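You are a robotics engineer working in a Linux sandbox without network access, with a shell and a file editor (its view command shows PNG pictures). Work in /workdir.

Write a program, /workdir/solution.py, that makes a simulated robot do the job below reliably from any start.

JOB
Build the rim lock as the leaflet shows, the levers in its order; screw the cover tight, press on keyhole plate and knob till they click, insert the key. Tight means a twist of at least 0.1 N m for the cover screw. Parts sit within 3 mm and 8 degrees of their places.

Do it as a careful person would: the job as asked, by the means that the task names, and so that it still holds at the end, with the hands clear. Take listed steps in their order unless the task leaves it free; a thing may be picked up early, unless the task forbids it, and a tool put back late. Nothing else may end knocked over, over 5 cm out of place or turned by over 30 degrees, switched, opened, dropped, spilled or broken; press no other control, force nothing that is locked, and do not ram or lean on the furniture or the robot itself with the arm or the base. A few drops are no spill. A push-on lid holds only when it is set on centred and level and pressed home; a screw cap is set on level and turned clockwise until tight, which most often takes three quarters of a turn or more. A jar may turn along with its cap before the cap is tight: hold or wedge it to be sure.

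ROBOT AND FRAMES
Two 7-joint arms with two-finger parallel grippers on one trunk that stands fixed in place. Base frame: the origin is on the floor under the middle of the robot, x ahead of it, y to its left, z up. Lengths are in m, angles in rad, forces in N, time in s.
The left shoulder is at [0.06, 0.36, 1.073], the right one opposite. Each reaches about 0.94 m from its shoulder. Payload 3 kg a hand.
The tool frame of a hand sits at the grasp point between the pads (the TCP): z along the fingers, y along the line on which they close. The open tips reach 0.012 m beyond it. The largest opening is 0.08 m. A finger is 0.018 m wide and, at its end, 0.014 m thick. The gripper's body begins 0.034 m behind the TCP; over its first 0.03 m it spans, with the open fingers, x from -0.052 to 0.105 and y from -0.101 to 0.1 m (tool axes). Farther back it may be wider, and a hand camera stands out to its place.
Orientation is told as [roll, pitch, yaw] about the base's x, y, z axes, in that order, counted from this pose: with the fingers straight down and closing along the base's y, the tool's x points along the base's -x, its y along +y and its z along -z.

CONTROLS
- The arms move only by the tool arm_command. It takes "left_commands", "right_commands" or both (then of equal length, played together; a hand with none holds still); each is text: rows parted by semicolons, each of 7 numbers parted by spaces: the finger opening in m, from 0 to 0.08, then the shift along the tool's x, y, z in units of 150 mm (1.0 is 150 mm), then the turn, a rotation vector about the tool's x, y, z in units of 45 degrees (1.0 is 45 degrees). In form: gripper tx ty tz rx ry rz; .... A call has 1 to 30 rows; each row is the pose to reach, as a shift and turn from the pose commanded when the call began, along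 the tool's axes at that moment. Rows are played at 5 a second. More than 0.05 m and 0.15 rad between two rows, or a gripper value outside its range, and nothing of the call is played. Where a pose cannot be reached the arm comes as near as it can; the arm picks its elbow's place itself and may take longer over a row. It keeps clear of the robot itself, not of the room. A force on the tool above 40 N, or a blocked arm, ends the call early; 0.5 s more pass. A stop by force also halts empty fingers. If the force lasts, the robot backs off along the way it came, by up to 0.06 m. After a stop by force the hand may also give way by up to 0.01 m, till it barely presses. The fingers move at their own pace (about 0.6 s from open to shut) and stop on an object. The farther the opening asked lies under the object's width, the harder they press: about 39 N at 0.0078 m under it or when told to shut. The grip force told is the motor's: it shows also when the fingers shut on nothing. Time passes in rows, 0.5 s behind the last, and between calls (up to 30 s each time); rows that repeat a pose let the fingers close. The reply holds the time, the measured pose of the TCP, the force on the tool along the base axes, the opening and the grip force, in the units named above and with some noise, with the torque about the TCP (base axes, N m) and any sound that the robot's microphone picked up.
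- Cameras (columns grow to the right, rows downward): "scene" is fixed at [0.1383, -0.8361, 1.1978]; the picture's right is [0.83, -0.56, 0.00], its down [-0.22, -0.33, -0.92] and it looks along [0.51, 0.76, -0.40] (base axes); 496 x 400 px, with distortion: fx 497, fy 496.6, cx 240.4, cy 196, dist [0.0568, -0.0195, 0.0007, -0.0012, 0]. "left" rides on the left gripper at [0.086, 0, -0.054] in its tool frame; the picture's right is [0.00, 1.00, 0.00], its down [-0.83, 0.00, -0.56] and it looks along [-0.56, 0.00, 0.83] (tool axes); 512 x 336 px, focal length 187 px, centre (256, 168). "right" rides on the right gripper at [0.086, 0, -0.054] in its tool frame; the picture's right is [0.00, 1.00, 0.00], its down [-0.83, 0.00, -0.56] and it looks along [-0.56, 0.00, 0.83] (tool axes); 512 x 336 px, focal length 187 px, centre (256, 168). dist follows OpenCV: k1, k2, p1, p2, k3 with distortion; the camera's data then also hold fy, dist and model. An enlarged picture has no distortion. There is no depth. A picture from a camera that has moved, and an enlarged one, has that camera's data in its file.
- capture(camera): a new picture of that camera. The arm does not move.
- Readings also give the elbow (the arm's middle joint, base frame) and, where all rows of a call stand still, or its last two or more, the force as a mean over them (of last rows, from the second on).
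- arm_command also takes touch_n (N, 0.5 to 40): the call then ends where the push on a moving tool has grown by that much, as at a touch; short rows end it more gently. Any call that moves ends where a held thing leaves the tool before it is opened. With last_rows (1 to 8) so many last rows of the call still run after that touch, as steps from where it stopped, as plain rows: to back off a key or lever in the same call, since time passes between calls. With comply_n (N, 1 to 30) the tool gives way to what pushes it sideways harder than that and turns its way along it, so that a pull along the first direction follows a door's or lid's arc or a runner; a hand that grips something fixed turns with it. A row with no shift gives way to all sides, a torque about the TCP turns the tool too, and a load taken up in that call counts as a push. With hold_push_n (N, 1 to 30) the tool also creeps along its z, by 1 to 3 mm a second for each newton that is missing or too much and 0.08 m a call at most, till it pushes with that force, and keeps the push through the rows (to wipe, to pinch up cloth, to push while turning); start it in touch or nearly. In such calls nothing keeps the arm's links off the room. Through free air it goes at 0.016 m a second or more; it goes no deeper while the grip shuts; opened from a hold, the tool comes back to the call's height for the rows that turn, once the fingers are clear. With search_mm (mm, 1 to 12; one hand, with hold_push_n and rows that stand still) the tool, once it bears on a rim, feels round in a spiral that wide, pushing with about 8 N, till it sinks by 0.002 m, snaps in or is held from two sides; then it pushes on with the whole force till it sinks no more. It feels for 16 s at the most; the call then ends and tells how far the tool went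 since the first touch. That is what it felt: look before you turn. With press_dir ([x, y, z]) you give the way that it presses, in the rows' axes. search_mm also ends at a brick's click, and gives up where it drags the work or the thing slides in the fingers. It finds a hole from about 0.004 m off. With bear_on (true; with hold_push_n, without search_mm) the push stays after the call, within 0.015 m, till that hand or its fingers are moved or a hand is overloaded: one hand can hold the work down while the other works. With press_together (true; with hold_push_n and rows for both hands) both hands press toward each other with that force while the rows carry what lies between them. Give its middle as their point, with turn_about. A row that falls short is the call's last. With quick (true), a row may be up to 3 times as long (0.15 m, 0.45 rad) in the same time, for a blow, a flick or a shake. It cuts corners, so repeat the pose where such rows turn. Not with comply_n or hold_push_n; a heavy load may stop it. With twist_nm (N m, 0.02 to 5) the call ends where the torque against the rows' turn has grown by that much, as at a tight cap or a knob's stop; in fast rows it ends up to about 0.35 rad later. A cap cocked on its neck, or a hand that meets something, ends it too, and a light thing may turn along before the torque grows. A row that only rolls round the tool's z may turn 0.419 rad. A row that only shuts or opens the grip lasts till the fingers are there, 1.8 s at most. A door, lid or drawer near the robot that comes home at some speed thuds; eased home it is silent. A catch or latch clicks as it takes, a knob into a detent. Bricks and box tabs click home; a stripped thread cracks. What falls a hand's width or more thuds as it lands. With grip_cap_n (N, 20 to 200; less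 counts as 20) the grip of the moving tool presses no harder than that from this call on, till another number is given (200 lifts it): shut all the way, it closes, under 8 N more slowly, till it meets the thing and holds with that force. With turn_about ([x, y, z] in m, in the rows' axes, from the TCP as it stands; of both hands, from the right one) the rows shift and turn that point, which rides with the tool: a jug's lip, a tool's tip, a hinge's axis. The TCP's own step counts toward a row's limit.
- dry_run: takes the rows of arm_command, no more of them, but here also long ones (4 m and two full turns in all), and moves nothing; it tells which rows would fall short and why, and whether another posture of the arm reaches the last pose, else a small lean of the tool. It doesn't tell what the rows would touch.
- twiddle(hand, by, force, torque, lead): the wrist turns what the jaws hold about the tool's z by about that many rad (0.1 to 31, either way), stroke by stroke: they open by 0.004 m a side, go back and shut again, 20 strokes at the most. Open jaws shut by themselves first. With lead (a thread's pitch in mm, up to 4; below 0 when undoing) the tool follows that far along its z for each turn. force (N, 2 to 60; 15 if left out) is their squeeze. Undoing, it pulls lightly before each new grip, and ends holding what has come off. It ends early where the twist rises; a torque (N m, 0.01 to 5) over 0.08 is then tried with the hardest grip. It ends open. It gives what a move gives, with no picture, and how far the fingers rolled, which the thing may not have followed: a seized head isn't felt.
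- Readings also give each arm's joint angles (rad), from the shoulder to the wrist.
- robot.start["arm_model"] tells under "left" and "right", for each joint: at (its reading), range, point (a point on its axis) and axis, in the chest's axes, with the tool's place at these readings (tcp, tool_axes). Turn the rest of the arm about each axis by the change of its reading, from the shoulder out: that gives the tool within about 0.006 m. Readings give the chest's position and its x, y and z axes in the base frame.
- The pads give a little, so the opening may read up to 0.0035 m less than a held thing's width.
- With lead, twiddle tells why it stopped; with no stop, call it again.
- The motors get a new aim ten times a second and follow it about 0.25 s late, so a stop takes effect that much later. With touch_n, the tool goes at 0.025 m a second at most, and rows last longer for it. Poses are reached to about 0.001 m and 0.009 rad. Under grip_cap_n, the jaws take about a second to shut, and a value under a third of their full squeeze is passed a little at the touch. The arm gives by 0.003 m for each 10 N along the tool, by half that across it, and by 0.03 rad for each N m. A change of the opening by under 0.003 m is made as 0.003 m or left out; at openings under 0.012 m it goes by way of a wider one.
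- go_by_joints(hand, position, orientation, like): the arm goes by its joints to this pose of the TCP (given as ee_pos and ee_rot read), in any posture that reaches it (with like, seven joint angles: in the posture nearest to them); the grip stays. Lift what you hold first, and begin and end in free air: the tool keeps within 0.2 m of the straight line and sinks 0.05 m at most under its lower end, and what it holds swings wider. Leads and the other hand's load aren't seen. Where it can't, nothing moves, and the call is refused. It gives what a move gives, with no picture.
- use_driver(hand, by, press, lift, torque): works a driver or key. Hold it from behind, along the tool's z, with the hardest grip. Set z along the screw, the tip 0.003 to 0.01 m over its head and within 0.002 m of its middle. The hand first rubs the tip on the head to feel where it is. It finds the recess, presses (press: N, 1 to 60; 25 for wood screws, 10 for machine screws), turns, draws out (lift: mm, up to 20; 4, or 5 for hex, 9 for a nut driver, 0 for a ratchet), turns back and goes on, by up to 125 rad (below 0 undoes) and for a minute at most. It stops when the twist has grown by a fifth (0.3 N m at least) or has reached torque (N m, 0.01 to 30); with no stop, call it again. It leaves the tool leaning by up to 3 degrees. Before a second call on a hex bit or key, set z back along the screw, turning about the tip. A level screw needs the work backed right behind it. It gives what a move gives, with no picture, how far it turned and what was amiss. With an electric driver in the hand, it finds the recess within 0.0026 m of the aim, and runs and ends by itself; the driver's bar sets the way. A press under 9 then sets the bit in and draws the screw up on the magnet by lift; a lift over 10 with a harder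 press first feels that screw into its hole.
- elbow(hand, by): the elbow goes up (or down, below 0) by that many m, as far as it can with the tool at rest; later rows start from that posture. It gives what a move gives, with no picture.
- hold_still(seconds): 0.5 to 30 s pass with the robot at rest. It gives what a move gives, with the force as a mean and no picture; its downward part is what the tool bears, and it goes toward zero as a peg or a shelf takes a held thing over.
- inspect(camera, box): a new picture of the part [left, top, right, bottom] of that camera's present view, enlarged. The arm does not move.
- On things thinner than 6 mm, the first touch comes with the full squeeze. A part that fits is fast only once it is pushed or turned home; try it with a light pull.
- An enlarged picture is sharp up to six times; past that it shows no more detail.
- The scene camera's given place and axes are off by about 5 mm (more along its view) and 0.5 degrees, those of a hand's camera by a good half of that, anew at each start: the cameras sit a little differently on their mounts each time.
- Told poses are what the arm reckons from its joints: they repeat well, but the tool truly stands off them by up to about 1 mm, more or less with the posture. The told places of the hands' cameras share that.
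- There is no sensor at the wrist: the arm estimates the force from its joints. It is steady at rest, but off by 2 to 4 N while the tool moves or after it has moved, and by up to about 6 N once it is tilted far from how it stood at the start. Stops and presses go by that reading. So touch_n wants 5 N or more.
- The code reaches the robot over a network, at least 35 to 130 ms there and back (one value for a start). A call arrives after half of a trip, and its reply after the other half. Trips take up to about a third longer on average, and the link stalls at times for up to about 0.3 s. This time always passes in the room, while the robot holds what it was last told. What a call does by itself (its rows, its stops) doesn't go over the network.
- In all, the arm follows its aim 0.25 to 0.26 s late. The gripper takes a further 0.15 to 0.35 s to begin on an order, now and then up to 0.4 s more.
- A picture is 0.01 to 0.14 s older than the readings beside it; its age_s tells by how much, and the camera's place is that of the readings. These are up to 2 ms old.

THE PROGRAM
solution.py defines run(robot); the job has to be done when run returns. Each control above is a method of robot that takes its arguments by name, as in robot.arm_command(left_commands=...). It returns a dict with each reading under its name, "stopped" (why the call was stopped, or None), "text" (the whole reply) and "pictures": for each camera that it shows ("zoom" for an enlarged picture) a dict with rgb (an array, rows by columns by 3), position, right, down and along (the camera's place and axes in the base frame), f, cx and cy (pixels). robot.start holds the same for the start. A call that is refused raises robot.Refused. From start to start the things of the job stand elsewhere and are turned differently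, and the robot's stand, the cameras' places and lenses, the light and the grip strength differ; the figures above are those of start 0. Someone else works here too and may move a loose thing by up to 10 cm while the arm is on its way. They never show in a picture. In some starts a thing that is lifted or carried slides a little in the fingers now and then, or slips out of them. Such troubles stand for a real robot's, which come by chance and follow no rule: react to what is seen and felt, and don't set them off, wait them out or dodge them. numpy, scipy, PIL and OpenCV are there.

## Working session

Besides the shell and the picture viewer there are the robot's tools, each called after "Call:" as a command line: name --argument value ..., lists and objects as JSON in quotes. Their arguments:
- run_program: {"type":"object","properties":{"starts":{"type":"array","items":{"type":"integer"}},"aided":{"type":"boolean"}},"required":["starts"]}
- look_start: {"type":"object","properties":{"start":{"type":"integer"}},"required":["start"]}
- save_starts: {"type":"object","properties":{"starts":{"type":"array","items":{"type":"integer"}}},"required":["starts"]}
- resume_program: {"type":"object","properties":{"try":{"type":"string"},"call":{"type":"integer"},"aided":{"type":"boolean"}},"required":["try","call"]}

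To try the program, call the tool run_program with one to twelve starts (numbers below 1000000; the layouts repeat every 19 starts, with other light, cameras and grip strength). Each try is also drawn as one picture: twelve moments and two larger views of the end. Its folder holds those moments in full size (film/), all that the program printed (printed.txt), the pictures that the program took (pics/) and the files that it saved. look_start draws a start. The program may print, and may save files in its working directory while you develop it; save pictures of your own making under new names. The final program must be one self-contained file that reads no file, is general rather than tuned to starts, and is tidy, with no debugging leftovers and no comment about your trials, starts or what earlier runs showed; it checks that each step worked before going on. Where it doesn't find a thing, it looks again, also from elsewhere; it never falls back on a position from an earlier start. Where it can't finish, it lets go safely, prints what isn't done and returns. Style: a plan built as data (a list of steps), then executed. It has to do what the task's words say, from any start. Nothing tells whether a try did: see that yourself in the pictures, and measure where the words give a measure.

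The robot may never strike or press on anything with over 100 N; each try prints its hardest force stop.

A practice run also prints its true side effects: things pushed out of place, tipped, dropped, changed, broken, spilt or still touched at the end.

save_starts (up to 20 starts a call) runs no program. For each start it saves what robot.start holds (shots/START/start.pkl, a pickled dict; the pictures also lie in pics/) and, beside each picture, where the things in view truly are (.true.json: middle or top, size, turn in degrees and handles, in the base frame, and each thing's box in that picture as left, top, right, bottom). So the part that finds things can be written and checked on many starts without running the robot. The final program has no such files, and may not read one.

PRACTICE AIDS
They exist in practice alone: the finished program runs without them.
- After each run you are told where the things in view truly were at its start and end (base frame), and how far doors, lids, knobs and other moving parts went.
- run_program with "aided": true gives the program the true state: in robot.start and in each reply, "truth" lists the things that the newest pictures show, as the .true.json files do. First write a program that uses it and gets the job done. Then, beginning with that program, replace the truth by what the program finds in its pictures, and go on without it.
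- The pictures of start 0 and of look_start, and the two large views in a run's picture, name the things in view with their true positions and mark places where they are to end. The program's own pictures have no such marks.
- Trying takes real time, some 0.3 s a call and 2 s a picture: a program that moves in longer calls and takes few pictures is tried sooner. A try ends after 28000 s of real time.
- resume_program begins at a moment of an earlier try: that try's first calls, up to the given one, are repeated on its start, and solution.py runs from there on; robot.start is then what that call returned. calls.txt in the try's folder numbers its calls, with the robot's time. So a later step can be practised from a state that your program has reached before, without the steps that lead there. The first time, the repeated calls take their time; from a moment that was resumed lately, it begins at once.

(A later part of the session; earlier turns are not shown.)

```bash
cd /workdir; wc -l src/*.py; ls; ls w | head -80
```

```text
   269 src/a_geometry.py
   368 src/b_models.py
   236 src/c_vision.py
   261 src/d_arm.py
   251 src/e_bench.py
   263 src/f_lookout.py
   671 src/g_locksmith.py
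    58 src/h_plan.py
  2377 total
build.py
dev.py
log.txt
pics
runs
shots
solution.py
src
start0
w
big.py
case.pkl
dev.py
e1.py
e2.py
e3.py
ed.py
ev.sh
explore_007.py
fing.pkl
fits.py
geo_old.py
leafposes.pkl
lg.sh
lib0.py
m_case.py
m_case0.py
m_fing.py
m_left.png
m_left.py
m_right.png
m_right.py
m_scene.png
mod.py
montage.py
ortho.py
refit.py
reg.py
src_v1
src_v2
src_v3
src_v4
src_v5
src_v6
src_v7
src_v8
st.py
t1.py
t_46.py
t_46b.py
t_cz.py
t_find.py
t_fit.py
t_gap.py
t_helix.py
t_ho.py
t_knob.py
t_leaf.py
t_leafpose.py
t_mock.py
t_palm.py
t_plan.py
t_plan4.py
t_plan5.py
t_prof.py
t_scr.py
t_sd.py
t_sd2.py
t_sd3.py
t_sdf.py
t_sdm.py
t_sdr.py
t_sdv.py
t_spot.py
t_spr.py
t_spring.py
t_spring2.py
t_spring3.py
t_spring4.py
t_stat.py
t_sweep.py
t_top4.py
t_top5.py
tune.py
v.png
v1.png
v2.png
x_cfg.py
x_dev.py
```

```bash
cd /workdir; cat src/g_locksmith.py
```

```text
from f_lookout import *

# ----------------------------------------------------------------------------
# The skills
# ----------------------------------------------------------------------------


@dataclass
class Seat:
    """Where a part belongs in the case.

    It has to be lined up from `entry` mm above, and is home when it bears less than `slack` mm
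    above. `mates` are points of fitted parts, as (name, point), that it follows. A part that
    would hide the case is held `aside` by that many mm for the cameras. One that might stay on
    the rim of its hole unnoticed is given a `wiggle`. Its middle may show `play` mm off.
    """
    pose: np.ndarray
    entry: float
    slack: float = 3.0
    mates: tuple = ()
    aside: float = 0.0
    snaps: bool = False
    wiggle: bool = False
    play: float = 2.7


class Locksmith:
    """The left hand brings the parts from its side and watches; the right one builds."""

    CRUISE = TABLE + 110
    COMFORT, MOST_SLIDE = 780.0, 44.0
    FAR_POINTS = {"rack": (-26, 44, 0), "case": (26, 54, 0)}
    NUDGES = [(0, 0, 0), (0, 0, 0), (1, 0, 0), (0, 1, 0), (-1, 0, 0), (0, -1, 0)]
    SPINS = 9 * [(0, 0, 9)]
    PRESS, TIGHT, PITCH = 32.0, 0.25, 1.25
    OFFERED, HANDY = shift(635, 20, TABLE + 60) @ turn("x", 50), shift(615, 40, TABLE) @ DRIVER.rests()[1]
    HOLDS = {"left": (shift(z=117) @ turn("x", -105) @ turn("z", -90) @ DOWN @ shift(z=-3.5), 25),
             "right": (shift(z=176) @ DOWN, 32)}

    def __init__(self, robot):
        self.robot, self.bench = robot, Bench()
        self.left, self.right = Arm(robot, "left"), Arm(robot, "right")
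        self.lookout = Lookout(self.bench, (self.left, self.right))
        self.seats, self.homes, self.lever_order, self.clicked = {}, {}, None, set()
        self.holder = self.held = self.grasp = None
        self.stops = 0

    def attempt(self, step):
        """Does a step, going at it afresh after each setback; tells whether it is done."""
        missing, self.stops = None, 0
        for count in range(step.tries):
            try:
                self.make_room()
                if missing:
                    self.find(missing, count)
                step.skill(self, *step.arguments)
                return True
            except (Setback, self.robot.Refused) as setback:
                print(f"{step.label}: {setback}")
                missing = getattr(setback, "missing", None)
        return False

    def stand_back(self):
        """Puts down what is held and takes both hands clear of the work."""
        for action in (self.make_room, self.put_back, lambda: self.held and self.let_go(8),
                       lambda: self.park(self.left), lambda: self.park(self.right)):
            try:
                action()
            except (Setback, self.robot.Refused) as setback:
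                print(f"while standing back: {setback}")

    # -- getting about

    def other(self, arm):
        return self.left if arm is self.right else self.right

    def carry(self, arm, *targets, **options):
        """Moves an arm; a part that it holds goes along."""
        done = arm.move(*targets, **options)
        self.note_hold()
        return done

    def note_hold(self):
        """Notes where the held part is, or about where it has fallen."""
        if not self.held:
            return
        name, arm, grasp = self.held, self.holder, self.grasp
        place = arm.pose @ inverse(grasp.tool)
        if arm.width > 1.5 and "left the tool" not in arm.text:
            self.bench.loose[name] = place
            return
        self.holder = self.held = None
        fall = Relief(self.bench.bodies(name), 0.5).clearance(apply(place, KINDS[name].shape.points))
        self.bench.loose[name] = next((end for end in (grasp.source, grasp.target) if apart(end, place) < 8),
                                      lifted(place, -fall))
        near = apart(grasp.target, place) < 8
        raise Setback(f"the {name} slipped out of the {arm.side} hand", None if near else name)

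    def travel(self, arm, goal, opening=None):
        """Goes to the goal over all that is in the way, and feels its way down among the things.

        A part is carried no higher than needed. The fingers take the opening before they come down.
        """
        points = np.vstack([finger_points(arm.width)[::6], PALM_SKIN[::3]])
        start, height, without = arm.aim, max(arm.aim[2, 3], goal[2, 3]), []
        if arm is self.holder:
            points = np.vstack([points, apply(inverse(self.grasp.tool), KINDS[self.held].shape.points[::3])])
            without = [self.held]
        elif apart(start, goal) > 40:
            height = max(height, self.CRUISE)
        relief = Relief(self.bench.bodies(*without), 8.0)
        ends = [lifted(end, height - end[2, 3]) for end in (start, goal)]
        path = [ends[0], *arm.way(*ends, 6.0, 3.0)]
        rise = max(0.0, 9 + 15 * min(self.stops, 3) - min(relief.clearance(apply(tool, points)) for tool in path))
        first, last = (arm.within_reach(lifted(end, rise)) for end in ends)
        over = lifted(goal, np.clip(self.CRUISE - goal[2, 3], 0, last[2, 3] - goal[2, 3]))
        free = self.carry(arm, first, first, last, last, over)
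        if free and opening is not None:
            arm.set_opening(opening)
        if free and over[2, 3] > goal[2, 3] + 0.1:
            free = self.carry(arm, goal, step=5, touch_n=12)
        if not free:
            self.stops += 1
            raise Setback(f"the {arm.side} arm was stopped on its way")

    def park(self, arm):
        if np.abs(arm.aim - arm.parking).max() > 3:
            self.travel(arm, arm.parking)

    def make_room(self):
        """Parks an arm that was in the other one's way, or that has come to the end of a joint."""
        for arm in (self.right, self.left):
            trouble, arm.text = arm.text, ""
            if "other arm" in trouble:
                self.park(self.other(arm))
            elif "at its end" in trouble:
                arm.unwind()
                self.note_hold()

    def give_way(self, arm, place, distance):
        if apart(arm.aim, place) < distance:
            self.park(arm)

    def watch(self, place):
        """Puts the left camera where it sees this place from the side, under the right hand."""
        goal = flat(*place[:2, 3], 850, -50) @ shift(x=-240 - 30 * min(self.stops, 2)) @ turn("y", -20) @ DOWN
        if np.abs(self.left.aim - goal).max() > 15:
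            self.travel(self.left, goal)
        self.left.set_opening(80)

    # -- finding things

    def take_stock(self):
        for arm in (self.left, self.right):
            arm.opening = 80.0
            arm.move(lifted(arm.aim, max(0, 1040 - arm.aim[2, 3])), flat(680, 235 * arm.sign, 1040) @ DOWN)
        for arm in (self.left, self.right):
            viewpoints = [flat(x, y * arm.sign, z, yaw * arm.sign) @ DOWN for x, y, z, yaw in
                          ((680, 235, 1040, 0), (700, 300, 1000, -35), (720, 200, 1060, 25), (620, 260, 960, 0))]
            if not any(arm.move(viewpoint) and arm.calibrate() for viewpoint in viewpoints):
                raise Setback(f"the {arm.side} camera does not show its fingers clearly")
            if not any(arm.move(viewpoint) and self.lookout.survey(arm) for viewpoint in viewpoints):
                raise Setback(f"not all parts were found on the {arm.side}")

    def read_leaflet(self):
        arm = self.right
        self.left.move(flat(620, 330, 1000) @ DOWN)
        for x, y, z, pitch in ((720, -70, 1090, 30), (740, 0, 1060, 40), (740, -180, 1040, 40)):
            arm.move(flat(x, y, z) @ turn("y", -pitch) @ DOWN)
            self.lever_order = self.lookout.read_leaflet(arm)
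            if self.lever_order:
                return
        raise Setback("the leaflet could not be read")

    def circle(self, arm, point, height, back, swings):
        """Takes the arm to viewpoints round a point, one after the other."""
        heading = np.degrees(np.arctan2(*(point - arm.shoulder)[1::-1]))
        for swing in swings:
            viewpoint = flat(*point[:2], height, heading + swing) @ shift(x=-back) @ DOWN
            self.travel(arm, arm.within_reach(viewpoint), 80)
            yield

    def find(self, name, count):
        """Searches round a thing's last known place from two sides; the higher the count, the wider."""
        self.put_back()
        shape, last = KINDS[name].shape, self.bench.pose(name)
        middle = apply(last, shape.middle)
        arm = self.left if middle[1] > 60 else self.right
        self.park(self.other(arm))
        reach = 100 + 20 * count + 0.7 * shape.radius
        area = (max(middle[0] - reach, 540), min(middle[0] + reach, 990), middle[1] - reach, middle[1] + reach)
        swings = (45, -15) if count % 2 else (-45, 15)
        pictures = [self.lookout.overview(arm, area)
                    for _ in self.circle(arm, middle, TABLE + 70 + reach, reach - 70, swings)]
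        carrier = self.bench.carrier_of(name)
        for place in self.lookout.spot(pictures, carrier, area)[:1] if carrier else ():
            self.bench.put(carrier, place)
            if apart(last, self.bench.pose(name)) > 5:
                return
        fits = []
        for place in self.lookout.spot(pictures, name, area, self.likely_places(name))[:3]:
            pictures = [arm.look(apply(place, shape.corners), 8)
                        for _ in self.circle(arm, apply(place, shape.middle), self.CRUISE, 10, (-35, 35))]
            fits.append(self.lookout.confirm(pictures, name, place))
            if fits[-1].score > self.lookout.CLEAR:
                break
        best = max(fits, key=lambda fit: fit.score, default=None)
        if best is None or best.share < self.lookout.SEEN:
            raise Setback(f"the {name} was not found", name)
        self.bench.put(name, best.pose)

    def likely_places(self, name):
        """Where a part is if it has dropped back into the rack or into its seat."""
        places = [self.bench.pose("rack") @ RACK_PLACES[name]] if name in RACK_PLACES else []
        return places + ([self.target_of(name)] if name in self.seats else [])

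    # -- taking and leaving things

    def approach(self, arm, name, choose):
        """Comes over a thing and looks at it; gives a grasp for where it lies now, with the hand turned as it is."""
        grasp = choose()
        for _ in range(3):
            if grasp is None:
                raise Setback(f"no way to take the {name}", name)
            tool = grasp.source @ grasp.tool
            over = lifted(tool, np.clip(68 + (tool - tool @ MOUNT)[2, 3], 30, 70))
            self.travel(arm, over, max(grasp.opening, 30))
            self.lookout.check(arm, name)
            kept, grasp = replace(grasp, source=KINDS[name].nearest(self.bench.pose(name), grasp.source)), choose()
            if grasp and grasp.is_under(over):
                return grasp
            if kept.is_under(over) and Planner(self.bench, name).has_room(
                    arm, kept.source @ kept.tool, [kept.opening], Planner.TIGHT):
                return kept
        raise Setback(f"the {name} does not lie still")

    def take(self, arm, name, choose):
        grasp = self.approach(arm, name, choose)
        tool = grasp.source @ grasp.tool
        arm.opening = grasp.opening
        arm.move(lifted(tool, 30), lifted(tool, 14))
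        arm.lower(14 + grasp.grip.sink)
        if arm.pose[2, 3] > tool[2, 3] + max(2, 0.35 * (grasp.grip.level - grasp.grip.tips)):
            arm.move(lifted(tool, 30))
            raise Setback(f"the fingers met something on their way to the {name}", name)
        if not arm.grip(grasp.grip.width):
            arm.set_opening(grasp.opening)
            arm.move(lifted(tool, 30))
            raise Setback(f"the fingers did not shut on the {name}", name)
        self.holder, self.held, self.grasp = arm, name, grasp
        self.homes.setdefault(name, grasp.source)
        grasp.target = grasp.source if grasp.target is None else grasp.target
        grasp.tool = inverse(grasp.source) @ lifted(tool, arm.pose[2, 3] - tool[2, 3])

    def let_go(self, gap):
        """Takes the push off the held part, opens by the gap and rises."""
        arm = self.holder
        self.note_hold()
        self.holder = self.held = None
        if np.linalg.norm((arm.pose - arm.aim)[:3, 3]) > 1.5:
            arm.play([pose(arm.pose[:3, 3], arm.aim[:3, :3])])
        arm.set_opening(arm.width + gap)
        arm.move(lifted(arm.aim, 30), step=8)

    def lay_down(self, place, gap):
        arm, name, tool = self.holder, self.held, place @ self.grasp.tool
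        self.travel(arm, lifted(tool, 8))
        arm.lower(8.5)
        if arm.pose[2, 3] > tool[2, 3] + 6.5:
            self.carry(arm, lifted(arm.aim, 10))
            raise Setback(f"the {name} met something as it was laid down")
        self.let_go(gap)
        self.bench.loose[name] = place

    def put_back(self):
        """Leaves the held part on the bare table if it stands there, else where it was taken."""
        if not self.held:
            return
        if self.held == "screwdriver":
            return self.lay_driver_down()
        arm, grasp, planner = self.holder, self.grasp, Planner(self.bench, self.held)
        self.park(self.other(arm))
        place = None
        if planner.kind.stands and planner.suits(grasp, lifted(pose(), 0.5)):
            place = planner.free_place(pose(), (arm, grasp))
        self.lay_down(grasp.source if place is None else place, grasp.opening - grasp.grip.width)

    def slide(self, arm, name, distance):
        """Draws a thing toward the arm along the table."""
        self.take(arm, name, lambda: Planner(self.bench, name).slide(arm, distance))
        grasp = self.grasp
        arm.move(grasp.target @ inverse(grasp.source) @ arm.aim, step=4)
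        self.bench.put(name, arm.pose @ inverse(grasp.tool))
        self.let_go(6)

    def draw_near(self, name):
        """Slides the rack or the case till its farthest place is in easy reach of the right hand."""
        distance = apart(self.bench.pose(name) @ pose(self.FAR_POINTS[name]), pose(self.right.shoulder))
        distance = min(distance - self.COMFORT, self.MOST_SLIDE)
        if distance > 8 and Planner(self.bench, name).slide(self.right, distance):
            self.park(self.left)
            self.slide(self.right, name, distance)

    def relay(self, name, arms):
        """Lays a part where the right hand can take it further, upright if possible; tells whether an arm could."""
        kind, lying = KINDS[name], self.bench.pose(name)
        rests = [kind.righted(lying), *kind.rests()[1:]] if is_toppled(lying) else [pose()]
        for rest, arm in product(rests, arms):
            def choose():
                return Planner(self.bench, name).hand_over(arm, self.right, self.bench.pose(name),
                                                           self.target_of(name), rest)

            if tilt_of(rest) < 135 and choose():
< truncated lines 314-371 >
...rse(self.bench.pose("case")) @ place @ shift(z=KINDS[name].height())
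        self.bench.loose.pop(name, None)
        self.bench.built[name] = flat(*place[:2, 3], self.seats[name].pose[2, 3], yaw_of(place))

    def line_up(self, name):
        """Brings the held part over its seat, by what both cameras see of it and of the lock."""
        arm, corners = self.right, KINDS[name].shape.corners
        for _ in range(3):
            views = self.lookout.view_lock((arm, self.left), apply(self.bench.pose(name), corners))
            fit = self.lookout.in_hand(views, name, arm.pose, self.grasp)
            if fit.share < self.lookout.SEEN:
                self.put_back()
                raise Setback(f"the {name} was not in the hand as it was taken")
            self.grasp.tool = inverse(fit.pose) @ arm.pose
            self.note_hold()
            for mate in {mate for mate, _ in self.seats[name].mates}:
                seen = self.lookout.in_lock(views, mate, self.bench.pose(mate), 0.3)
                if seen.share > self.lookout.SEEN:
                    self.note_built(mate, seen.pose)
            goal, points = self.hover_for(name), apply(fit.pose, corners)
            if np.linalg.norm(apply(goal @ inverse(arm.pose), points) - points, axis=1).max() < 4:
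                return
            self.carry(arm, goal)

    def insert(self, name):
        """Lowers the held part into its seat; where it bears too early, looks and tries again."""
        arm, seat = self.right, self.seats[name]
        self.give_way(self.left, self.target_of(name), 210)
        self.travel(arm, self.hover_for(name))
        self.watch(self.target_of(name))
        hides_yaw = KINDS[name].period and not KINDS[name].shows_yaw
        for x, y, spin in self.NUDGES + (self.SPINS if hides_yaw else []):
            self.grasp.tool = turn("z", spin) @ self.grasp.tool
            self.line_up(name)
            home = shift(x, y) @ self.aim_for(name)
            if apart(arm.aim, home) > 8:
                self.carry(arm, lifted(home, seat.entry + 4), step=15)
            arm.settle(lifted(home, seat.entry + 1), 0.25)
            arm.lower(seat.entry + 3)
            if seat.wiggle:
                arm.wiggle()
            self.note_hold()
            if arm.pose[2, 3] < home[2, 3] + seat.slack:
                return
            above = lifted(arm.aim, home[2, 3] + seat.entry + 4 - arm.aim[2, 3])
            self.carry(arm, above, above, self.hover_for(name), step=8)
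            if not Planner(self.bench, name).has_room(arm, home, [arm.width], Planner.BRUSHING):
                break
        self.put_back()
        raise Setback(f"the {name} did not go into its place")

    def look_at(self, place, points):
        """Both hands' views of these points at a place in the lock."""
        arm = self.right
        if np.linalg.norm((arm.aim - place)[:3, 3]) > 125:
            self.give_way(self.left, place, 210)
            self.travel(arm, flat(*place[:2, 3], TABLE + 120) @ DOWN)
        self.watch(place)
        return self.lookout.view_lock((arm, self.left), points)

    def sits(self, name):
        """Measures a part that should be in its seat, and notes where it is."""
        kind, place = KINDS[name], self.bench.pose(name)
        self.bench.built[name] = self.seats[name].pose
        try:
            views = self.look_at(place, apply(place, kind.shape.corners))
        finally:
            del self.bench.built[name]
        seat = kind.nearest(self.bench.pose("case") @ self.seats[name].pose, place)
        fit = self.lookout.in_lock(views, name, seat, 1.0)
        if fit.share < self.lookout.SEEN:
            raise Setback(f"the {name} does not show in its place", name)
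        middle = pose(kind.shape.middle)
        error = to_vector(inverse(kind.nearest(seat, fit.pose) @ middle) @ fit.pose @ middle)
        self.bench.loose[name] = fit.pose
        return np.linalg.norm(error[:3]) < self.seats[name].play and np.degrees(np.linalg.norm(error[3:])) < 7

    def seated_tool(self, name):
        """The tool's pose with the held part exactly in its seat, whatever its mates do."""
        seat = self.bench.pose("case") @ self.seats[name].pose
        return KINDS[name].nearest(seat, self.bench.pose(name)) @ self.grasp.tool

    def straighten(self, name):
        """Shifts a part that has clicked home to the middle of its play, without lifting it."""
        arm = self.right
        self.take(arm, name, lambda: next(Planner(self.bench, name).grasps(arm, self.bench.pose(name), None), None))
        arm.move(shift(*(self.seated_tool(name) - arm.pose)[:2, 3]) @ arm.aim, step=1)

    def fit(self, name, seat):
        """Puts a part into the case, unless it has fallen into its seat by itself."""
        self.seats[name], arm = seat, self.right
        if self.held != name or self.holder is not arm:
            self.put_back()
        if not self.held:
            if np.linalg.norm((self.bench.pose(name) - self.target_of(name))[:3, 3]) < 8 and self.sits(name):
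                return self.note_built(name, self.bench.pose(name))
            (self.straighten if name in self.clicked else self.fetch)(name)
        if name not in self.clicked:
            clicks = arm.clicks
            self.insert(name)
            if seat.snaps and arm.clicks == clicks:
                arm.press(self.seated_tool(name), self.PRESS)
            if seat.snaps and arm.clicks > clicks:
                self.clicked.add(name)
        self.let_go(Planner.RELEASE)
        if not self.sits(name):
            raise Setback(f"the {name} does not sit right")
        self.note_built(name, self.bench.pose(name))

    def fit_lever(self, level, seat):
        self.fit(self.lever_order[level], seat)

    def stand_over(self, name, tips):
        """The handiest upright pose of the right hand over a fitted part, its tips at this height in the case."""
        place = self.bench.pose("case") @ shift(*self.bench.built[name][:2, 3], tips + TIP_REACH)
        tools = [place @ turn("z", yaw) @ DOWN for yaw in range(0, 360, 15)]
        relief = Relief(self.bench.bodies(name), 1.5)
        roomy = [tool for tool in tools if relief.clearance(apply(tool, finger_points(19))) > 0.2]
        return min(roomy or tools, key=self.right.strain)

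    def press_home(self, name):
        """Presses on a part with shut fingers till it clicks, unless it has done so already."""
        if name in self.clicked:
            return
        arm, clicks = self.right, self.right.clicks
        top = self.bench.built[name][2, 3] + KINDS[name].height()
        self.travel(arm, self.stand_over(name, top + 30), 30)
        self.lookout.view_lock([arm], apply(self.bench.pose(name), KINDS[name].shape.corners))
        over = self.stand_over(name, top + 12)
        self.travel(arm, over, 0)
        arm.lower(14)
        arm.press(over, self.PRESS)
        arm.move(lifted(arm.aim, 30), step=8)
        if arm.clicks == clicks:
            raise Setback(f"the {name} did not click")
        self.clicked.add(name)

    # -- driving screws

    def see_driver(self, views, swing):
        fit = self.lookout.driver_in_hand(views, self.holder.pose, self.grasp, swing)
        if fit.share < self.lookout.SEEN:
            raise Setback("the screwdriver does not show in the hand")
        self.grasp.tool = inverse(fit.pose) @ self.holder.pose
        self.note_hold()
        return fit.pose

    def pass_driver(self):
        """Hands the screwdriver to the other hand in the air."""
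        giver, taker, grasp = self.holder, self.other(self.holder), self.grasp
        hold, width = self.HOLDS[taker.side]
        self.give_way(taker, self.OFFERED @ hold, 200)
        offered = DRIVER.nearest(self.OFFERED, self.OFFERED @ self.HOLDS[giver.side][0] @ inverse(grasp.tool))
        self.travel(giver, offered @ grasp.tool)
        self.travel(taker, self.OFFERED @ hold @ shift(z=-55), width + 16)
        views = [(arm, arm.look(apply(offered, DRIVER.shape.corners), 10)) for arm in (giver, taker)]
        place = DRIVER.nearest(self.see_driver(views, 14), self.OFFERED)
        taker.move(place @ hold @ shift(z=-45))
        taken = taker.move(place @ hold, step=5, touch_n=8) and taker.grip(width)
        if taken:
            self.holder, grasp.tool = taker, inverse(place) @ taker.pose
        free = self.other(self.holder)
        free.set_opening(50)
        free.move(free.aim @ shift(z=-70), step=15)
        giver.read(self.robot.hold_still(seconds=0.5))
        self.note_hold()
        if not taken:
            raise Setback(f"the {taker.side} hand did not get the screwdriver")

    def wields_driver(self):
        return self.held == "screwdriver" and self.grasp.tool[2, 2] < -0.9

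    def room_near(self, place):
        """The nearest pose to this one in which the screwdriver lies free, with room for the left hand."""
        planner, hold = Planner(self.bench, "screwdriver"), self.HOLDS["left"][0]
        places = (pose(move) @ place for move in sorted(grid((32, 8), (16, 8)), key=np.linalg.norm))
        return next((near for near in places
                     if planner.lies_free(near) and planner.has_room(self.left, near @ hold, [37], Planner.ROOMY)),
                    place)

    def move_driver(self, place):
        """Lays the screwdriver in or near this place, with either hand."""
        place = self.room_near(place)
        for arm in (self.left, self.right):
            def choose():
                return next(Planner(self.bench, "screwdriver").grasps(arm, self.bench.pose("screwdriver"), place), None)

            if choose():
                self.park(self.other(arm))
                self.take(arm, "screwdriver", choose)
                return self.lay_down(place, 8)
        raise Setback("no way to take the screwdriver", "screwdriver")

    def take_driver(self):
        """Gets the screwdriver into the right hand from behind; the left one picks it up by its neck for that."""
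        def choose():
            grasps = Planner(self.bench, "screwdriver").grasps(self.left, self.bench.pose("screwdriver"), None)
            return next((grasp for grasp in grasps if grasp.grip.width == self.HOLDS["left"][1]
                         and grasp.tool[2, 0] < 0 and 0.2 < grasp.tool[2, 2] < 0.5), None)

        self.put_back()
        grasp = choose()
        if grasp is None or grasp.opening < grasp.grip.width + 7:
            self.move_driver(self.HANDY)
        self.park(self.right)
        self.take(self.left, "screwdriver", choose)
        self.pass_driver()

    def lay_driver_down(self):
        """Lays the screwdriver near its own place if the hand reaches that, with the hand above it."""
        if self.wields_driver():
            self.pass_driver()
        arm, tool = self.holder, self.grasp.tool
        self.park(self.other(arm))
        for wanted in (self.homes["screwdriver"], self.HANDY, self.grasp.source):
            near = self.room_near(wanted)
            place = min((near @ turn("z", roll) for roll in range(360)), key=lambda rolled: (rolled @ tool)[2, 2])
            if arm.reaches(lifted(place @ tool, 60)):
                break
        self.lay_down(place, 8)
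        self.bench.loose["screwdriver"] = near

    def return_driver(self):
        """Lays the screwdriver back where it was first taken, and looks whether it lies there."""
        def strays():
            misses = apply(self.bench.pose("screwdriver") - home, [(0, 0, 0), (0, 0, DRIVER.height())])
            return np.linalg.norm(misses, axis=1).max() > 42

        home = self.homes["screwdriver"]
        self.put_back()
        if strays():
            self.move_driver(home)
        self.park(self.right)
        self.travel(self.left, self.left.within_reach(
            lifted(self.bench.pose("screwdriver") @ self.HOLDS["left"][0], 70)), 50)
        self.lookout.check(self.left, "screwdriver")
        if strays():
            raise Setback("the screwdriver does not lie in its place")

    def head_gap(self, name):
        """How far a screw's head is known to stand above the cover."""
        return self.bench.built[name][2, 3] + 11 - LID

    def over_head(self, name, height):
        """The upright pose of the right hand that puts the screwdriver's tip so high over a screw's head."""
        tip = apply(self.bench.pose(name), (0, 0, SCREW.height() + height))
        return pose(tip) @ DOWN @ pose(-inverse(self.grasp.tool)[:3, 3])

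    def measure_screw(self, name, views):
        """Notes how high a screw stands."""
        case, seat = self.bench.pose("case"), self.bench.built[name]
        fit = self.lookout.in_lock(views, name, case @ shift(*seat[:2, 3], 19.5), 0.9, 4.5)
        if fit.share < self.lookout.SEEN:
            self.bench.loose[name] = case @ self.bench.built.pop(name)
            raise Setback(f"the {name} does not show in its place", name)
        self.bench.built[name] = shift(*seat[:2, 3], (inverse(case) @ fit.pose)[2, 3])

    def turns_left(self, name):
        return max(self.head_gap(name), 0) / self.PITCH + 1

    def run_in(self, name):
        """Turns a screw down with the fingers, which feel for the cover first and stay just above it."""
        if name not in self.bench.built:
            self.fit(name, self.seats[name])
        arm, tool = self.right, self.stand_over(name, LID)
        self.give_way(self.left, tool, 350)
        self.travel(arm, lifted(tool, 14), 19)
        arm.lower(17, 5)
        cover = arm.pose[2, 3] - tool[2, 3]
        if cover < 2.5:
            arm.settle(lifted(tool, cover + 1.0), 0.4, 3)
            arm.screw(SCREW.grips[0].width, self.turns_left(name))
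        arm.move(lifted(arm.aim, 30), step=8)
        place = self.bench.pose(name)
        self.measure_screw(name, self.look_at(place, apply(place, SCREW.shape.corners)))

    def view_screw(self, name):
        """Measures the screwdriver's tip from over a screw, and the screw too."""
        arm, place = self.right, self.bench.pose(name)
        self.give_way(self.left, place, 170)
        self.travel(arm, self.over_head(name, 16))
        self.watch(place)
        views = self.lookout.view_lock((arm, self.left), apply(place, lathe(0, 0, [(10, 8), (10, 55)])))
        self.see_driver(views, 0)
        self.measure_screw(name, views)

    def tighten(self, name):
        """Drives a screw till it stands the twist, then looks whether its head is on the cover."""
        arm = self.right
        if name not in self.bench.built:
            self.run_in(name)
        if not self.wields_driver():
            self.take_driver()
        self.view_screw(name)
        self.carry(arm, self.over_head(name, 9), step=8)
        arm.settle(self.over_head(name, 6), 0.4, 3)
        firm = arm.drive(self.turns_left(name) + 1, self.TIGHT)
        self.carry(arm, lifted(arm.aim, 20), step=8)
        self.view_screw(name)
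        if not firm or self.head_gap(name) > 0.9:
            raise Setback(f"the {name} is not tight yet")
```

```bash
cd /workdir; sed -n 305,378p src/g_locksmith.py; cat src/h_plan.py
```

```text
        """Lays a part where the right hand can take it further, upright if possible; tells whether an arm could."""
        kind, lying = KINDS[name], self.bench.pose(name)
        rests = [kind.righted(lying), *kind.rests()[1:]] if is_toppled(lying) else [pose()]
        for rest, arm in product(rests, arms):
            def choose():
                return Planner(self.bench, name).hand_over(arm, self.right, self.bench.pose(name),
                                                           self.target_of(name), rest)

            if tilt_of(rest) < 135 and choose():
                self.park(self.other(arm))
                self.take(arm, name, choose)
                self.lay_down(self.grasp.target, 8)
                if not is_toppled(rest):
                    self.bench.loose[name] = self.grasp.target @ inverse(rest)
                return True
        return False

    def fetch(self, name):
        """Gets a part into the right hand, by way of a free place on the table where that is plainer."""
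        def direct(source):
            return next(Planner(self.bench, name).grasps(self.right, source, self.target_of(name)), None)

        kind, plainest = KINDS[name], direct(None)
        if plainest is None:
            self.draw_near("case")
            raise Setback(f"no way to put the {name} in its place", "case")
        if self.bench.carrier_of(name) == "rack" and direct(self.bench.pose(name)) is None:
            self.draw_near("rack")
        for _ in range(4):
            toppled = is_toppled(self.bench.pose(name))
            grasp = None if toppled and kind.stands else direct(self.bench.pose(name))
            if grasp:
                if not toppled and grasp.lean() > plainest.lean() + 4:
                    self.relay(name, [self.left])
                self.give_way(self.left, self.bench.pose(name), 300)
                return self.take(self.right, name, lambda: direct(self.bench.pose(name)))
            if not self.relay(name, [self.right, self.left] if toppled else [self.left, self.right]):
                if toppled or not kind.handles:
                    break
                self.park(self.right)
                self.slide(self.left, name, 70)
        raise Setback(f"no way to take the {name} to its place", name)

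    # -- building

    def target_of(self, name):
        """A part's seat in the base frame, moved as far as its mates sit off their own seats."""
        seat, change = self.seats[name], np.eye(4)
        if seat.mates:
            planned = np.array([apply(self.seats[mate].pose, point) for mate, point in seat.mates])
            actual = np.array([apply(self.bench.built[mate], point) for mate, point in seat.mates])
            a, b = ((points - points.mean(0)) @ (1, 1j, 0) for points in (planned, actual))
            angle = wrap(np.degrees(np.angle(np.vdot(a, b))), 90)
            change = shift(*actual.mean(0)[:2]) @ turn("z", angle) @ shift(*-planned.mean(0)[:2])
        return self.bench.pose("case") @ change @ seat.pose

    def aim_for(self, name):
        """The tool's pose with the held part in its seat."""
        return KINDS[name].nearest(self.target_of(name), self.grasp.target) @ self.grasp.tool

    def hover_for(self, name):
        seat, home = self.seats[name], self.aim_for(name)
        return pose(-seat.aside * upright(home)[:3, 0]) @ lifted(home, seat.entry + 4)

    def note_built(self, name, place):
        """Notes a part's measured place in the case, level and at its seat's height."""
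        place = inverse(self.bench.pose("case")) @ place @ shift(z=KINDS[name].height())
        self.bench.loose.pop(name, None)
        self.bench.built[name] = flat(*place[:2, 3], self.seats[name].pose[2, 3], yaw_of(place))

    def line_up(self, name):
        """Brings the held part over its seat, by what both cameras see of it and of the lock."""
        arm, corners = self.right, KINDS[name].shape.corners
        for _ in range(3):
from g_locksmith import *

# ----------------------------------------------------------------------------
# The plan
# ----------------------------------------------------------------------------


class Step:
    def __init__(self, label, skill, *arguments, tries=8):
        self.label, self.skill, self.arguments, self.tries = label, skill, arguments, tries


def fitting(name, *seat, **options):
    return Step(f"fit the {name}", Locksmith.fit, name, Seat(*seat, **options))


def on(name, *points):
    return tuple((name, point) for point in points)


PLAN = [
    Step("find the parts", Locksmith.take_stock),
    Step("read the leaflet", Locksmith.read_leaflet),
    Step("draw the rack into reach", Locksmith.draw_near, "rack"),
    Step("draw the case into reach", Locksmith.draw_near, "case"),
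    fitting("follower", flat(*HUB, FLOOR), 13),
    fitting("latch", flat(0.2, 22, FLOOR), 22),
    fitting("snib", flat(26, 54.5, FLOOR), 22),
    fitting("spring", flat(-28, 22, FLOOR), 10, slack=2.0),
    fitting("bolt", flat(0.2, -14, FLOOR), 28),
    fitting("link", flat(-28.9, 22, 11.4), 10, mates=on("follower", (0, -16, 17)) + on("latch", (-8, 0, 17))),
    *(Step(f"fit lever {level + 1}", Locksmith.fit_lever, level, Seat(flat(*PIVOT, 6 + 3 * level), 25 - 3 * level))
      for level in range(len(LEVERS))),
    fitting("cover", flat(0, 0, RIM), 7, slack=2.4, aside=45),
    fitting("first screw", flat(*SCREW_POSTS[0], 22.2), 5, slack=1.4, wiggle=True),
    fitting("second screw", flat(*SCREW_POSTS[1], 22.2), 5, slack=1.4, wiggle=True),
    Step("run the first screw in", Locksmith.run_in, "first screw"),
    Step("run the second screw in", Locksmith.run_in, "second screw"),
    Step("tighten the first screw", Locksmith.tighten, "first screw", tries=12),
    Step("tighten the second screw", Locksmith.tighten, "second screw", tries=12),
    Step("put the screwdriver back", Locksmith.return_driver),
    fitting("spindle", flat(*HUB, 3.8), 24, slack=4, mates=on("follower", (-4, 0, 0), (4, 0, 0))),
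    fitting("keyhole plate", flat(*KEYWAY, LID), 4.5, slack=2.4, snaps=True,
            mates=on("cover", (1, -38, 0), (19, -38, 0))),
    Step("press the keyhole plate till it clicks", Locksmith.press_home, "keyhole plate"),
    fitting("rose", flat(*HUB, LID), 27, mates=on("spindle", (0, 0, 50))),
    fitting("key", flat(*KEYWAY, 1), 33, slack=4, play=5.5, mates=on("keyhole plate", (0, 0, 6))),
    fitting("knob", flat(*HUB, 36.8), 17.5, slack=5.5, snaps=True, mates=on("spindle", (-4, 0, 50), (4, 0, 50))),
    Step("press the knob till it clicks", Locksmith.press_home, "knob"),
]


def run(robot):
    locksmith, steps = Locksmith(robot), list(PLAN)
    while steps and locksmith.attempt(steps[0]):
        steps.pop(0)
    locksmith.stand_back()
    print("Not done: " + "; ".join(step.label for step in steps) if steps else "The rim lock is built.")
```

```bash
cd /workdir; cat src/f_lookout.py
```

```text
from e_bench import *

# ----------------------------------------------------------------------------
# Looking for things and measuring them
# ----------------------------------------------------------------------------

PAINTS = {"red": (1.0, 0.0, 0.0), "yellow": (1.0, 0.85, 0.0), "green": (0.0, 1.0, 0.2), "blue": (0.0, 0.25, 1.0)}
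LEVERS = [f"{colour} lever" for colour in LEVER_COLOURS]
PAINTED = grid((6, 1), (7, 1)) + (16, 0, 3)


def colour_at(picture, points):
    pixels = picture.project(points)
    pixels = np.rint(pixels[picture.inside(pixels)]).astype(int)
    return np.median(picture.rgb[pixels[:, 1], pixels[:, 0]], axis=0) if len(pixels) else np.zeros(3)


def tint_of(colour):
    return (colour + 1) / (colour + 1).sum()


def name_paints(samples):
    """Which lever each of five colour samples shows, and whether that is clear."""
    samples = np.asarray(samples, float) + 1
    best = None
    for order in permutations(LEVER_COLOURS):
        tints = np.log(samples / samples[order.index("white")])
        tints -= tints.mean(1, keepdims=True)
        matches = [unit(tint) @ unit(PAINTS[colour] - np.mean(PAINTS[colour]))
                   for tint, colour in zip(tints, order) if colour != "white"]
        if best is None or sum(matches) > sum(best[0]):
            best = matches, order
    return [f"{colour} lever" for colour in best[1]], min(best[0]) > 0.7


class Lookout:
    """Keeps the bench's poses true to what the hands' cameras see."""

    SIDES = {
        "left": ((570, 970, 0, 470),
                 {"tray": pose(), "bolt": pose(), "latch": pose(), "follower": pose(), "rose": shift(z=8)}),
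        "right": ((570, 970, -580, 30),
                  {"case": shift(z=3), "rack": pose(), "cover": pose(), "screwdriver": DRIVER.rests()[1]}),
    }
    FOUND, SEEN, SPOTTED, CLEAR, SURE = 0.42, 0.4, 0.5, 0.6, 0.75

    def __init__(self, bench, arms):
        self.bench, self.arms, self.tints = bench, arms, {}

    def screen(self, pictures, arm, *without):
        """Tells the pictures what stands in their way."""
        hands = [body for other in self.arms for body in fingers_at(other.pose, other.width)]
        hands += [(PALM, other.pose) for other in self.arms if other is not arm]
        for picture in pictures:
            picture.blockers = hands + self.bench.bodies("mat", "leaflet", *without)
        return pictures

    def overview(self, arm, area, zoom=3):
        region = at_height(rectangle(area[0] - 20, area[1] + 20, area[2] - 30, area[3] + 30), TABLE)
        return arm.panorama(region, zoom)

    def survey(self, arm):
        """Notes what is still unknown on this arm's side; tells whether nothing is missing now."""
        area, rests = self.SIDES[arm.side]
        picture = self.overview(arm, area)
        for name, rest in rests.items():
            if name not in self.bench.loose:
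                fit = search(picture, KINDS[name], area, [TABLE], [rest])[0]
                if fit.score > self.FOUND:
                    self.bench.loose[name] = fit.pose
        wanted = list(rests)
        if "case" in self.bench.loose:
            self.bench.loose.setdefault("mat", lifted(self.bench.pose("case"), -3))
        if "rack" in rests and "rack" in self.bench.loose:
            for name, place in RACK_PLACES.items():
                self.bench.loose.setdefault(name, self.bench.pose("rack") @ place)
        if "tray" in rests:
            wanted += LEVERS
            if LEVERS[0] not in self.bench.loose:
                self.find_levers(picture, area)
        return all(name in self.bench.loose for name in wanted)

    def find_levers(self, picture, area):
        places = []
        for fit in search(picture, LEVER, area, [TABLE + 16], count=14):
            middle = apply(fit.pose, LEVER.shape.middle)
            if fit.score > self.FOUND and all(
                    np.linalg.norm(middle - apply(other, LEVER.shape.middle)) > 25 for other in places):
                places.append(fit.pose)
        if len(places) >= len(LEVERS):
            samples = [colour_at(picture, apply(place, PAINTED)) for place in places[:len(LEVERS)]]
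            names, clear = name_paints(samples)
            if clear:
                self.bench.loose.update(zip(names, places))
                self.tints.update(zip(names, map(tint_of, samples)))

    def read_leaflet(self, arm):
        """The levers in the leaflet's order, from the icons of its five lever panels; None if unclear."""
        shape, sheet = KINDS["leaflet"].shape, flat(945, -80, TABLE + 8.4)
        picture = arm.panorama(apply(sheet, shape.corners * (1, 1.7, 1.1)), 3)
        guesses = best_guesses([picture], shape, [sheet @ turn("z", yaw) for yaw in np.arange(-16, 17, 1.5)],
                               grid((80, 4), (200, 4)), 3, 6)
        fit = best_fit([picture], shape, guesses, [10, 10, 1, 0.3, 0.3, 5], reaches=(6, 4, 3, 2, 1.5, 1.5))
        paints = [apply(fit.pose @ LEANING, grid((1, 0.25), (1, 0.25)) + icon) for icon in LEVER_ICONS]
        if fit.share < 0.7 or not picture.unblocked(np.vstack(paints), 3).all():
            return None
        self.bench.loose["leaflet"] = fit.pose
        names, clear = name_paints([colour_at(picture, paint) for paint in paints])
        return names if clear else None

    def is_itself(self, picture, name, place):
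        """Tells a lever from the others by its paint."""
        if name not in LEVERS:
            return True
        paint = apply(place, PAINTED)
        paint = paint[picture.unblocked(paint)]
        tint = tint_of(colour_at(picture, paint))
        return not len(paint) or name == min(LEVERS, key=lambda lever: np.abs(self.tints[lever] - tint).sum())

    def at_rest(self, name, fit, way=(0, 0, 1)):
        """The fit set down along the way into its place in the rack, or on what is under it, if that is near."""
        if name in RACK_PLACES:
            miss = (self.bench.pose("rack") @ RACK_PLACES[name] - fit.pose)[:3, 3]
            if np.linalg.norm(miss) < 8 and tilt_of(fit.pose) < 8:
                return Fit(pose(miss[2] * np.divide(way, way[2])) @ fit.pose, fit.share, fit.count)
        place = self.bench.ground_of(name).settled(self.bench.kind(name).shape, fit.pose, way)
        return fit if place is None else Fit(place, fit.share, fit.count)

    def spot(self, pictures, name, area, likely=()):
        """The poses in which two views of an area show a thing, the clearest first.

        It may be in one of the `likely` poses, or anywhere else, also on other things or on its side.
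        """
        kind, ground = self.bench.kind(name), self.bench.ground_of(name)
        shape, heights = kind.shape, TABLE + np.array((2, 14, 28) if kind.grips else (2,))
        twins = [self.bench.pose(other) for other in (*self.bench.loose, *self.bench.built)
                 if other != name and KINDS[other] is kind and (other in self.bench.loose or name not in LEVERS)]
        starts = []
        for picture in pictures:
            picture.blockers = picture.blockers[:2]
            for rough in search(picture, kind, area, heights, kind.rests(), count=12):
                sight = picture.camera[:3, 3] - apply(rough.pose, shape.middle)
                rises = TABLE + np.arange(-3, 40, 1.5) - shape.bottom(rough.pose)
                starts.append((rough.pose, np.outer(rises / sight[2], sight), False))
        starts += [(place, grid((3, 1), (3, 1), (3, 1)), True) for place in likely]
        self.hide_behind_others(pictures, name)
        fits = [(self.fit_among(pictures, shape, [start], shifts), is_likely) for start, shifts, is_likely in starts]
        for fit, _ in sorted(fits, key=lambda row: -row[0].score)[:4]:
            if fit.share < self.SURE:
                askew = [swung(fit.pose, shape.middle, (0, x, y)) for x, y, _ in grid((24, 6), (24, 6))]
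                fits.append((self.fit_among(pictures, shape, askew, grid((6, 2), (6, 2), (10, 2))), False))
        ranked = []
        for fit, is_likely in fits:
            place = fit.pose if is_likely else ground.settled(shape, fit.pose)
            if (place is not None and fit.share > self.SPOTTED and self.is_itself(pictures[0], name, fit.pose)
                    and all(apart(place, twin) > 6 for twin in twins)):
                ranked.append((fit.score + 0.05 * is_likely, place))
        places = []
        for _, place in sorted(ranked, key=lambda row: -row[0]):
            if all(np.abs(apply(place, shape.corners) - apply(other, shape.corners)).max() > 5 for other in places):
                places.append(place)
        return places

    def fit_among(self, pictures, shape, places, shifts):
        return best_fit(pictures, shape, best_guesses(pictures, shape, places, shifts, 1.5, 1), [5, 5, 5, 4, 4, 5],
                        reaches=(3, 2, 1.5, 1, 0.7, 0.6), frame=pose(shape.middle))

    def hide_behind_others(self, pictures, name):
        for picture in pictures:
            picture.blockers = picture.blockers[:2] + self.bench.bodies("mat", "leaflet", name,
                                                                        *self.bench.load_of(name))

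    def confirm(self, pictures, name, guess):
        """Fits a thing to close pictures from several sides."""
        self.hide_behind_others(pictures, name)
        return self.at_rest(name, self.follow(pictures, self.bench.kind(name), guess, [3, 3, 3, 5, 5, 5], 4, 6, 4))

    def follow(self, pictures, kind, guess, doubt, reach, swing, rise=0.0, tilts=0, prior=None):
        """Fits a thing near its guessed pose.

        It may be off by `reach` mm aside, `rise` mm in height, `swing` degrees of yaw and `tilts` steps of tilt.
        """
        if not kind.shows_yaw and tilt_of(guess) < 30:
            swing, doubt = 0, [*doubt[:5], 0.01]
        slack = float(np.clip(reach / 8, 0.5, 1.5))
        step = np.degrees(2 * slack / kind.shape.radius)
        places = [swung(guess, kind.shape.middle, angles)
                  for angles in grid((swing, step), (tilts, 1), (tilts, 1)) * (1, *2 * [min(2 * step, 12)])]
        shifts = grid((reach, slack), (reach, slack), (rise, slack))
        guesses = best_guesses(pictures, kind.shape, places, shifts, slack, 2 + tilts)
        frame = pose(kind.shape.middle) @ level_frame(guess)
        return best_fit(pictures, kind.shape, [guess, *guesses], doubt, favour=0.03 + kind.vague, frame=frame,
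                        prior=prior)

    def check(self, arm, name):
        """Measures a loose thing anew from close by."""
        guess, kind = self.bench.pose(name), self.bench.kind(name)
        picture = arm.look(apply(guess, kind.shape.corners), 8)
        pictures = self.screen([picture], arm, name)
        fit = self.follow(pictures, kind, guess, [3, 3, 0.6, 0.4, 0.4, 4], 6, 6)
        if fit.share < self.SURE:
            askew = self.follow(pictures, kind, guess, [3, 3, 3, 6, 6, 4], 12, 12, 9, 2)
            if askew.share > max(fit.share + 0.12 + kind.vague, self.SPOTTED):
                sight = picture.camera[:3, 3] - apply(askew.pose, kind.shape.middle)
                fit = self.at_rest(name, askew, sight)
        if fit.share < self.SEEN or not self.is_itself(picture, name, fit.pose):
            raise Setback(f"the {name} is not where it was", name)
        if self.bench.carrier_of(name) == "rack" and name in RACK_PLACES:
            rack = self.bench.pose("rack")
            if apart(fit.pose, rack @ RACK_PLACES[name]) < 8:
                self.bench.put("rack", pose((fit.pose - rack @ RACK_PLACES[name])[:3, 3]) @ rack)
        self.bench.put(name, fit.pose)

    def view_lock(self, arms, points):
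        """Each arm's picture of these points; the first arm tells where the lock is, the others follow it."""
        kind, views = self.bench.kind("case"), []
        for arm in arms:
            guess = self.bench.pose("case")
            pair = [arm.look(apply(guess, kind.shape.corners)), arm.look(points, 6)]
            self.screen(pair, arm, "case", *(["cover"] if kind is CLOSED_CASE else []))
            fit = self.follow(pair, kind, guess, [3, 3, 1.5, 0.5, 0.5, 3], 9 if views else 5, 3)
            if fit.share > self.SEEN:
                if not views:
                    self.bench.put("case", fit.pose)
                pair[1].camera = self.bench.pose("case") @ inverse(fit.pose) @ pair[1].camera
                views.append((arm, pair[1]))
            elif not views:
                raise Setback("the lock is not where it was", "case")
        return views

    def screened(self, views, name):
        return [self.screen([picture], arm, name)[0] for arm, picture in views]

    def in_hand(self, views, name, tool, grasp):
        """Fits a held part, which may have slid or swung between the pads, or been gripped askew."""
        kind, pictures, best = KINDS[name], self.screened(views, name), None
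        spin = 0.01 if not kind.shows_yaw else 4 if grasp.grip.round else 0.7
        step = np.degrees(1.6 / kind.shape.radius)
        for slide, swing, cock in ((6, 3 * step, 0), (12, 30, 0), (6, 15, 24)):
            places = [tool @ turn("yxz", angles) @ inverse(grasp.tool) for angles in grid((swing, step), (cock, 8))]
            slides = grid((slide, 0.75), (cock / 8, 1), (slide, 0.75)) @ tool[:3, :3].T
            guesses = [tool @ inverse(grasp.tool), *best_guesses(pictures, kind.shape, places, slides, 0.75, 2)]
            fit = best_fit(pictures, kind.shape, guesses, [1.5, 0.4 + cock / 24, 1.5, 0.5 + cock / 8, 2, spin],
                           favour=0.06 + kind.vague, frame=grasp.tool)
            if best is None or fit.share > best.share + 0.1 + kind.vague:
                best = fit
            if best.share > self.CLEAR:
                break
        return best

    def driver_in_hand(self, views, tool, grasp, swing):
        """Fits the held screwdriver, which may have swung by so many degrees; its far end shifts much with that."""
        pictures, guess = self.screened(views, "screwdriver"), tool @ inverse(grasp.tool)
        places = [tool @ turn("y", angle) @ inverse(grasp.tool) for angle, _, _ in grid((swing, 2))]
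        guesses = best_guesses(pictures, DRIVER.shape, places, grid((10, 1), (10, 1), (10, 1)), 1.0, 3)
        return best_fit(pictures, DRIVER.shape, [guess, *guesses], [2, 1, 2, 1.5, 4, 1.5], favour=0.03,
                        frame=grasp.tool, prior=guess)

    def in_lock(self, views, name, guess, play, rise=0.0):
        """Fits a part in the lock; it may stand about `play` mm off the guess, and lean a little."""
        doubt = [1.5, 1.5, play, 2 * play, 2 * play, 3 * play]
        return self.follow(self.screened(views, name), KINDS[name], guess, doubt, 2 + play, 3 * play, rise, int(play),
                           None if rise else guess)
```

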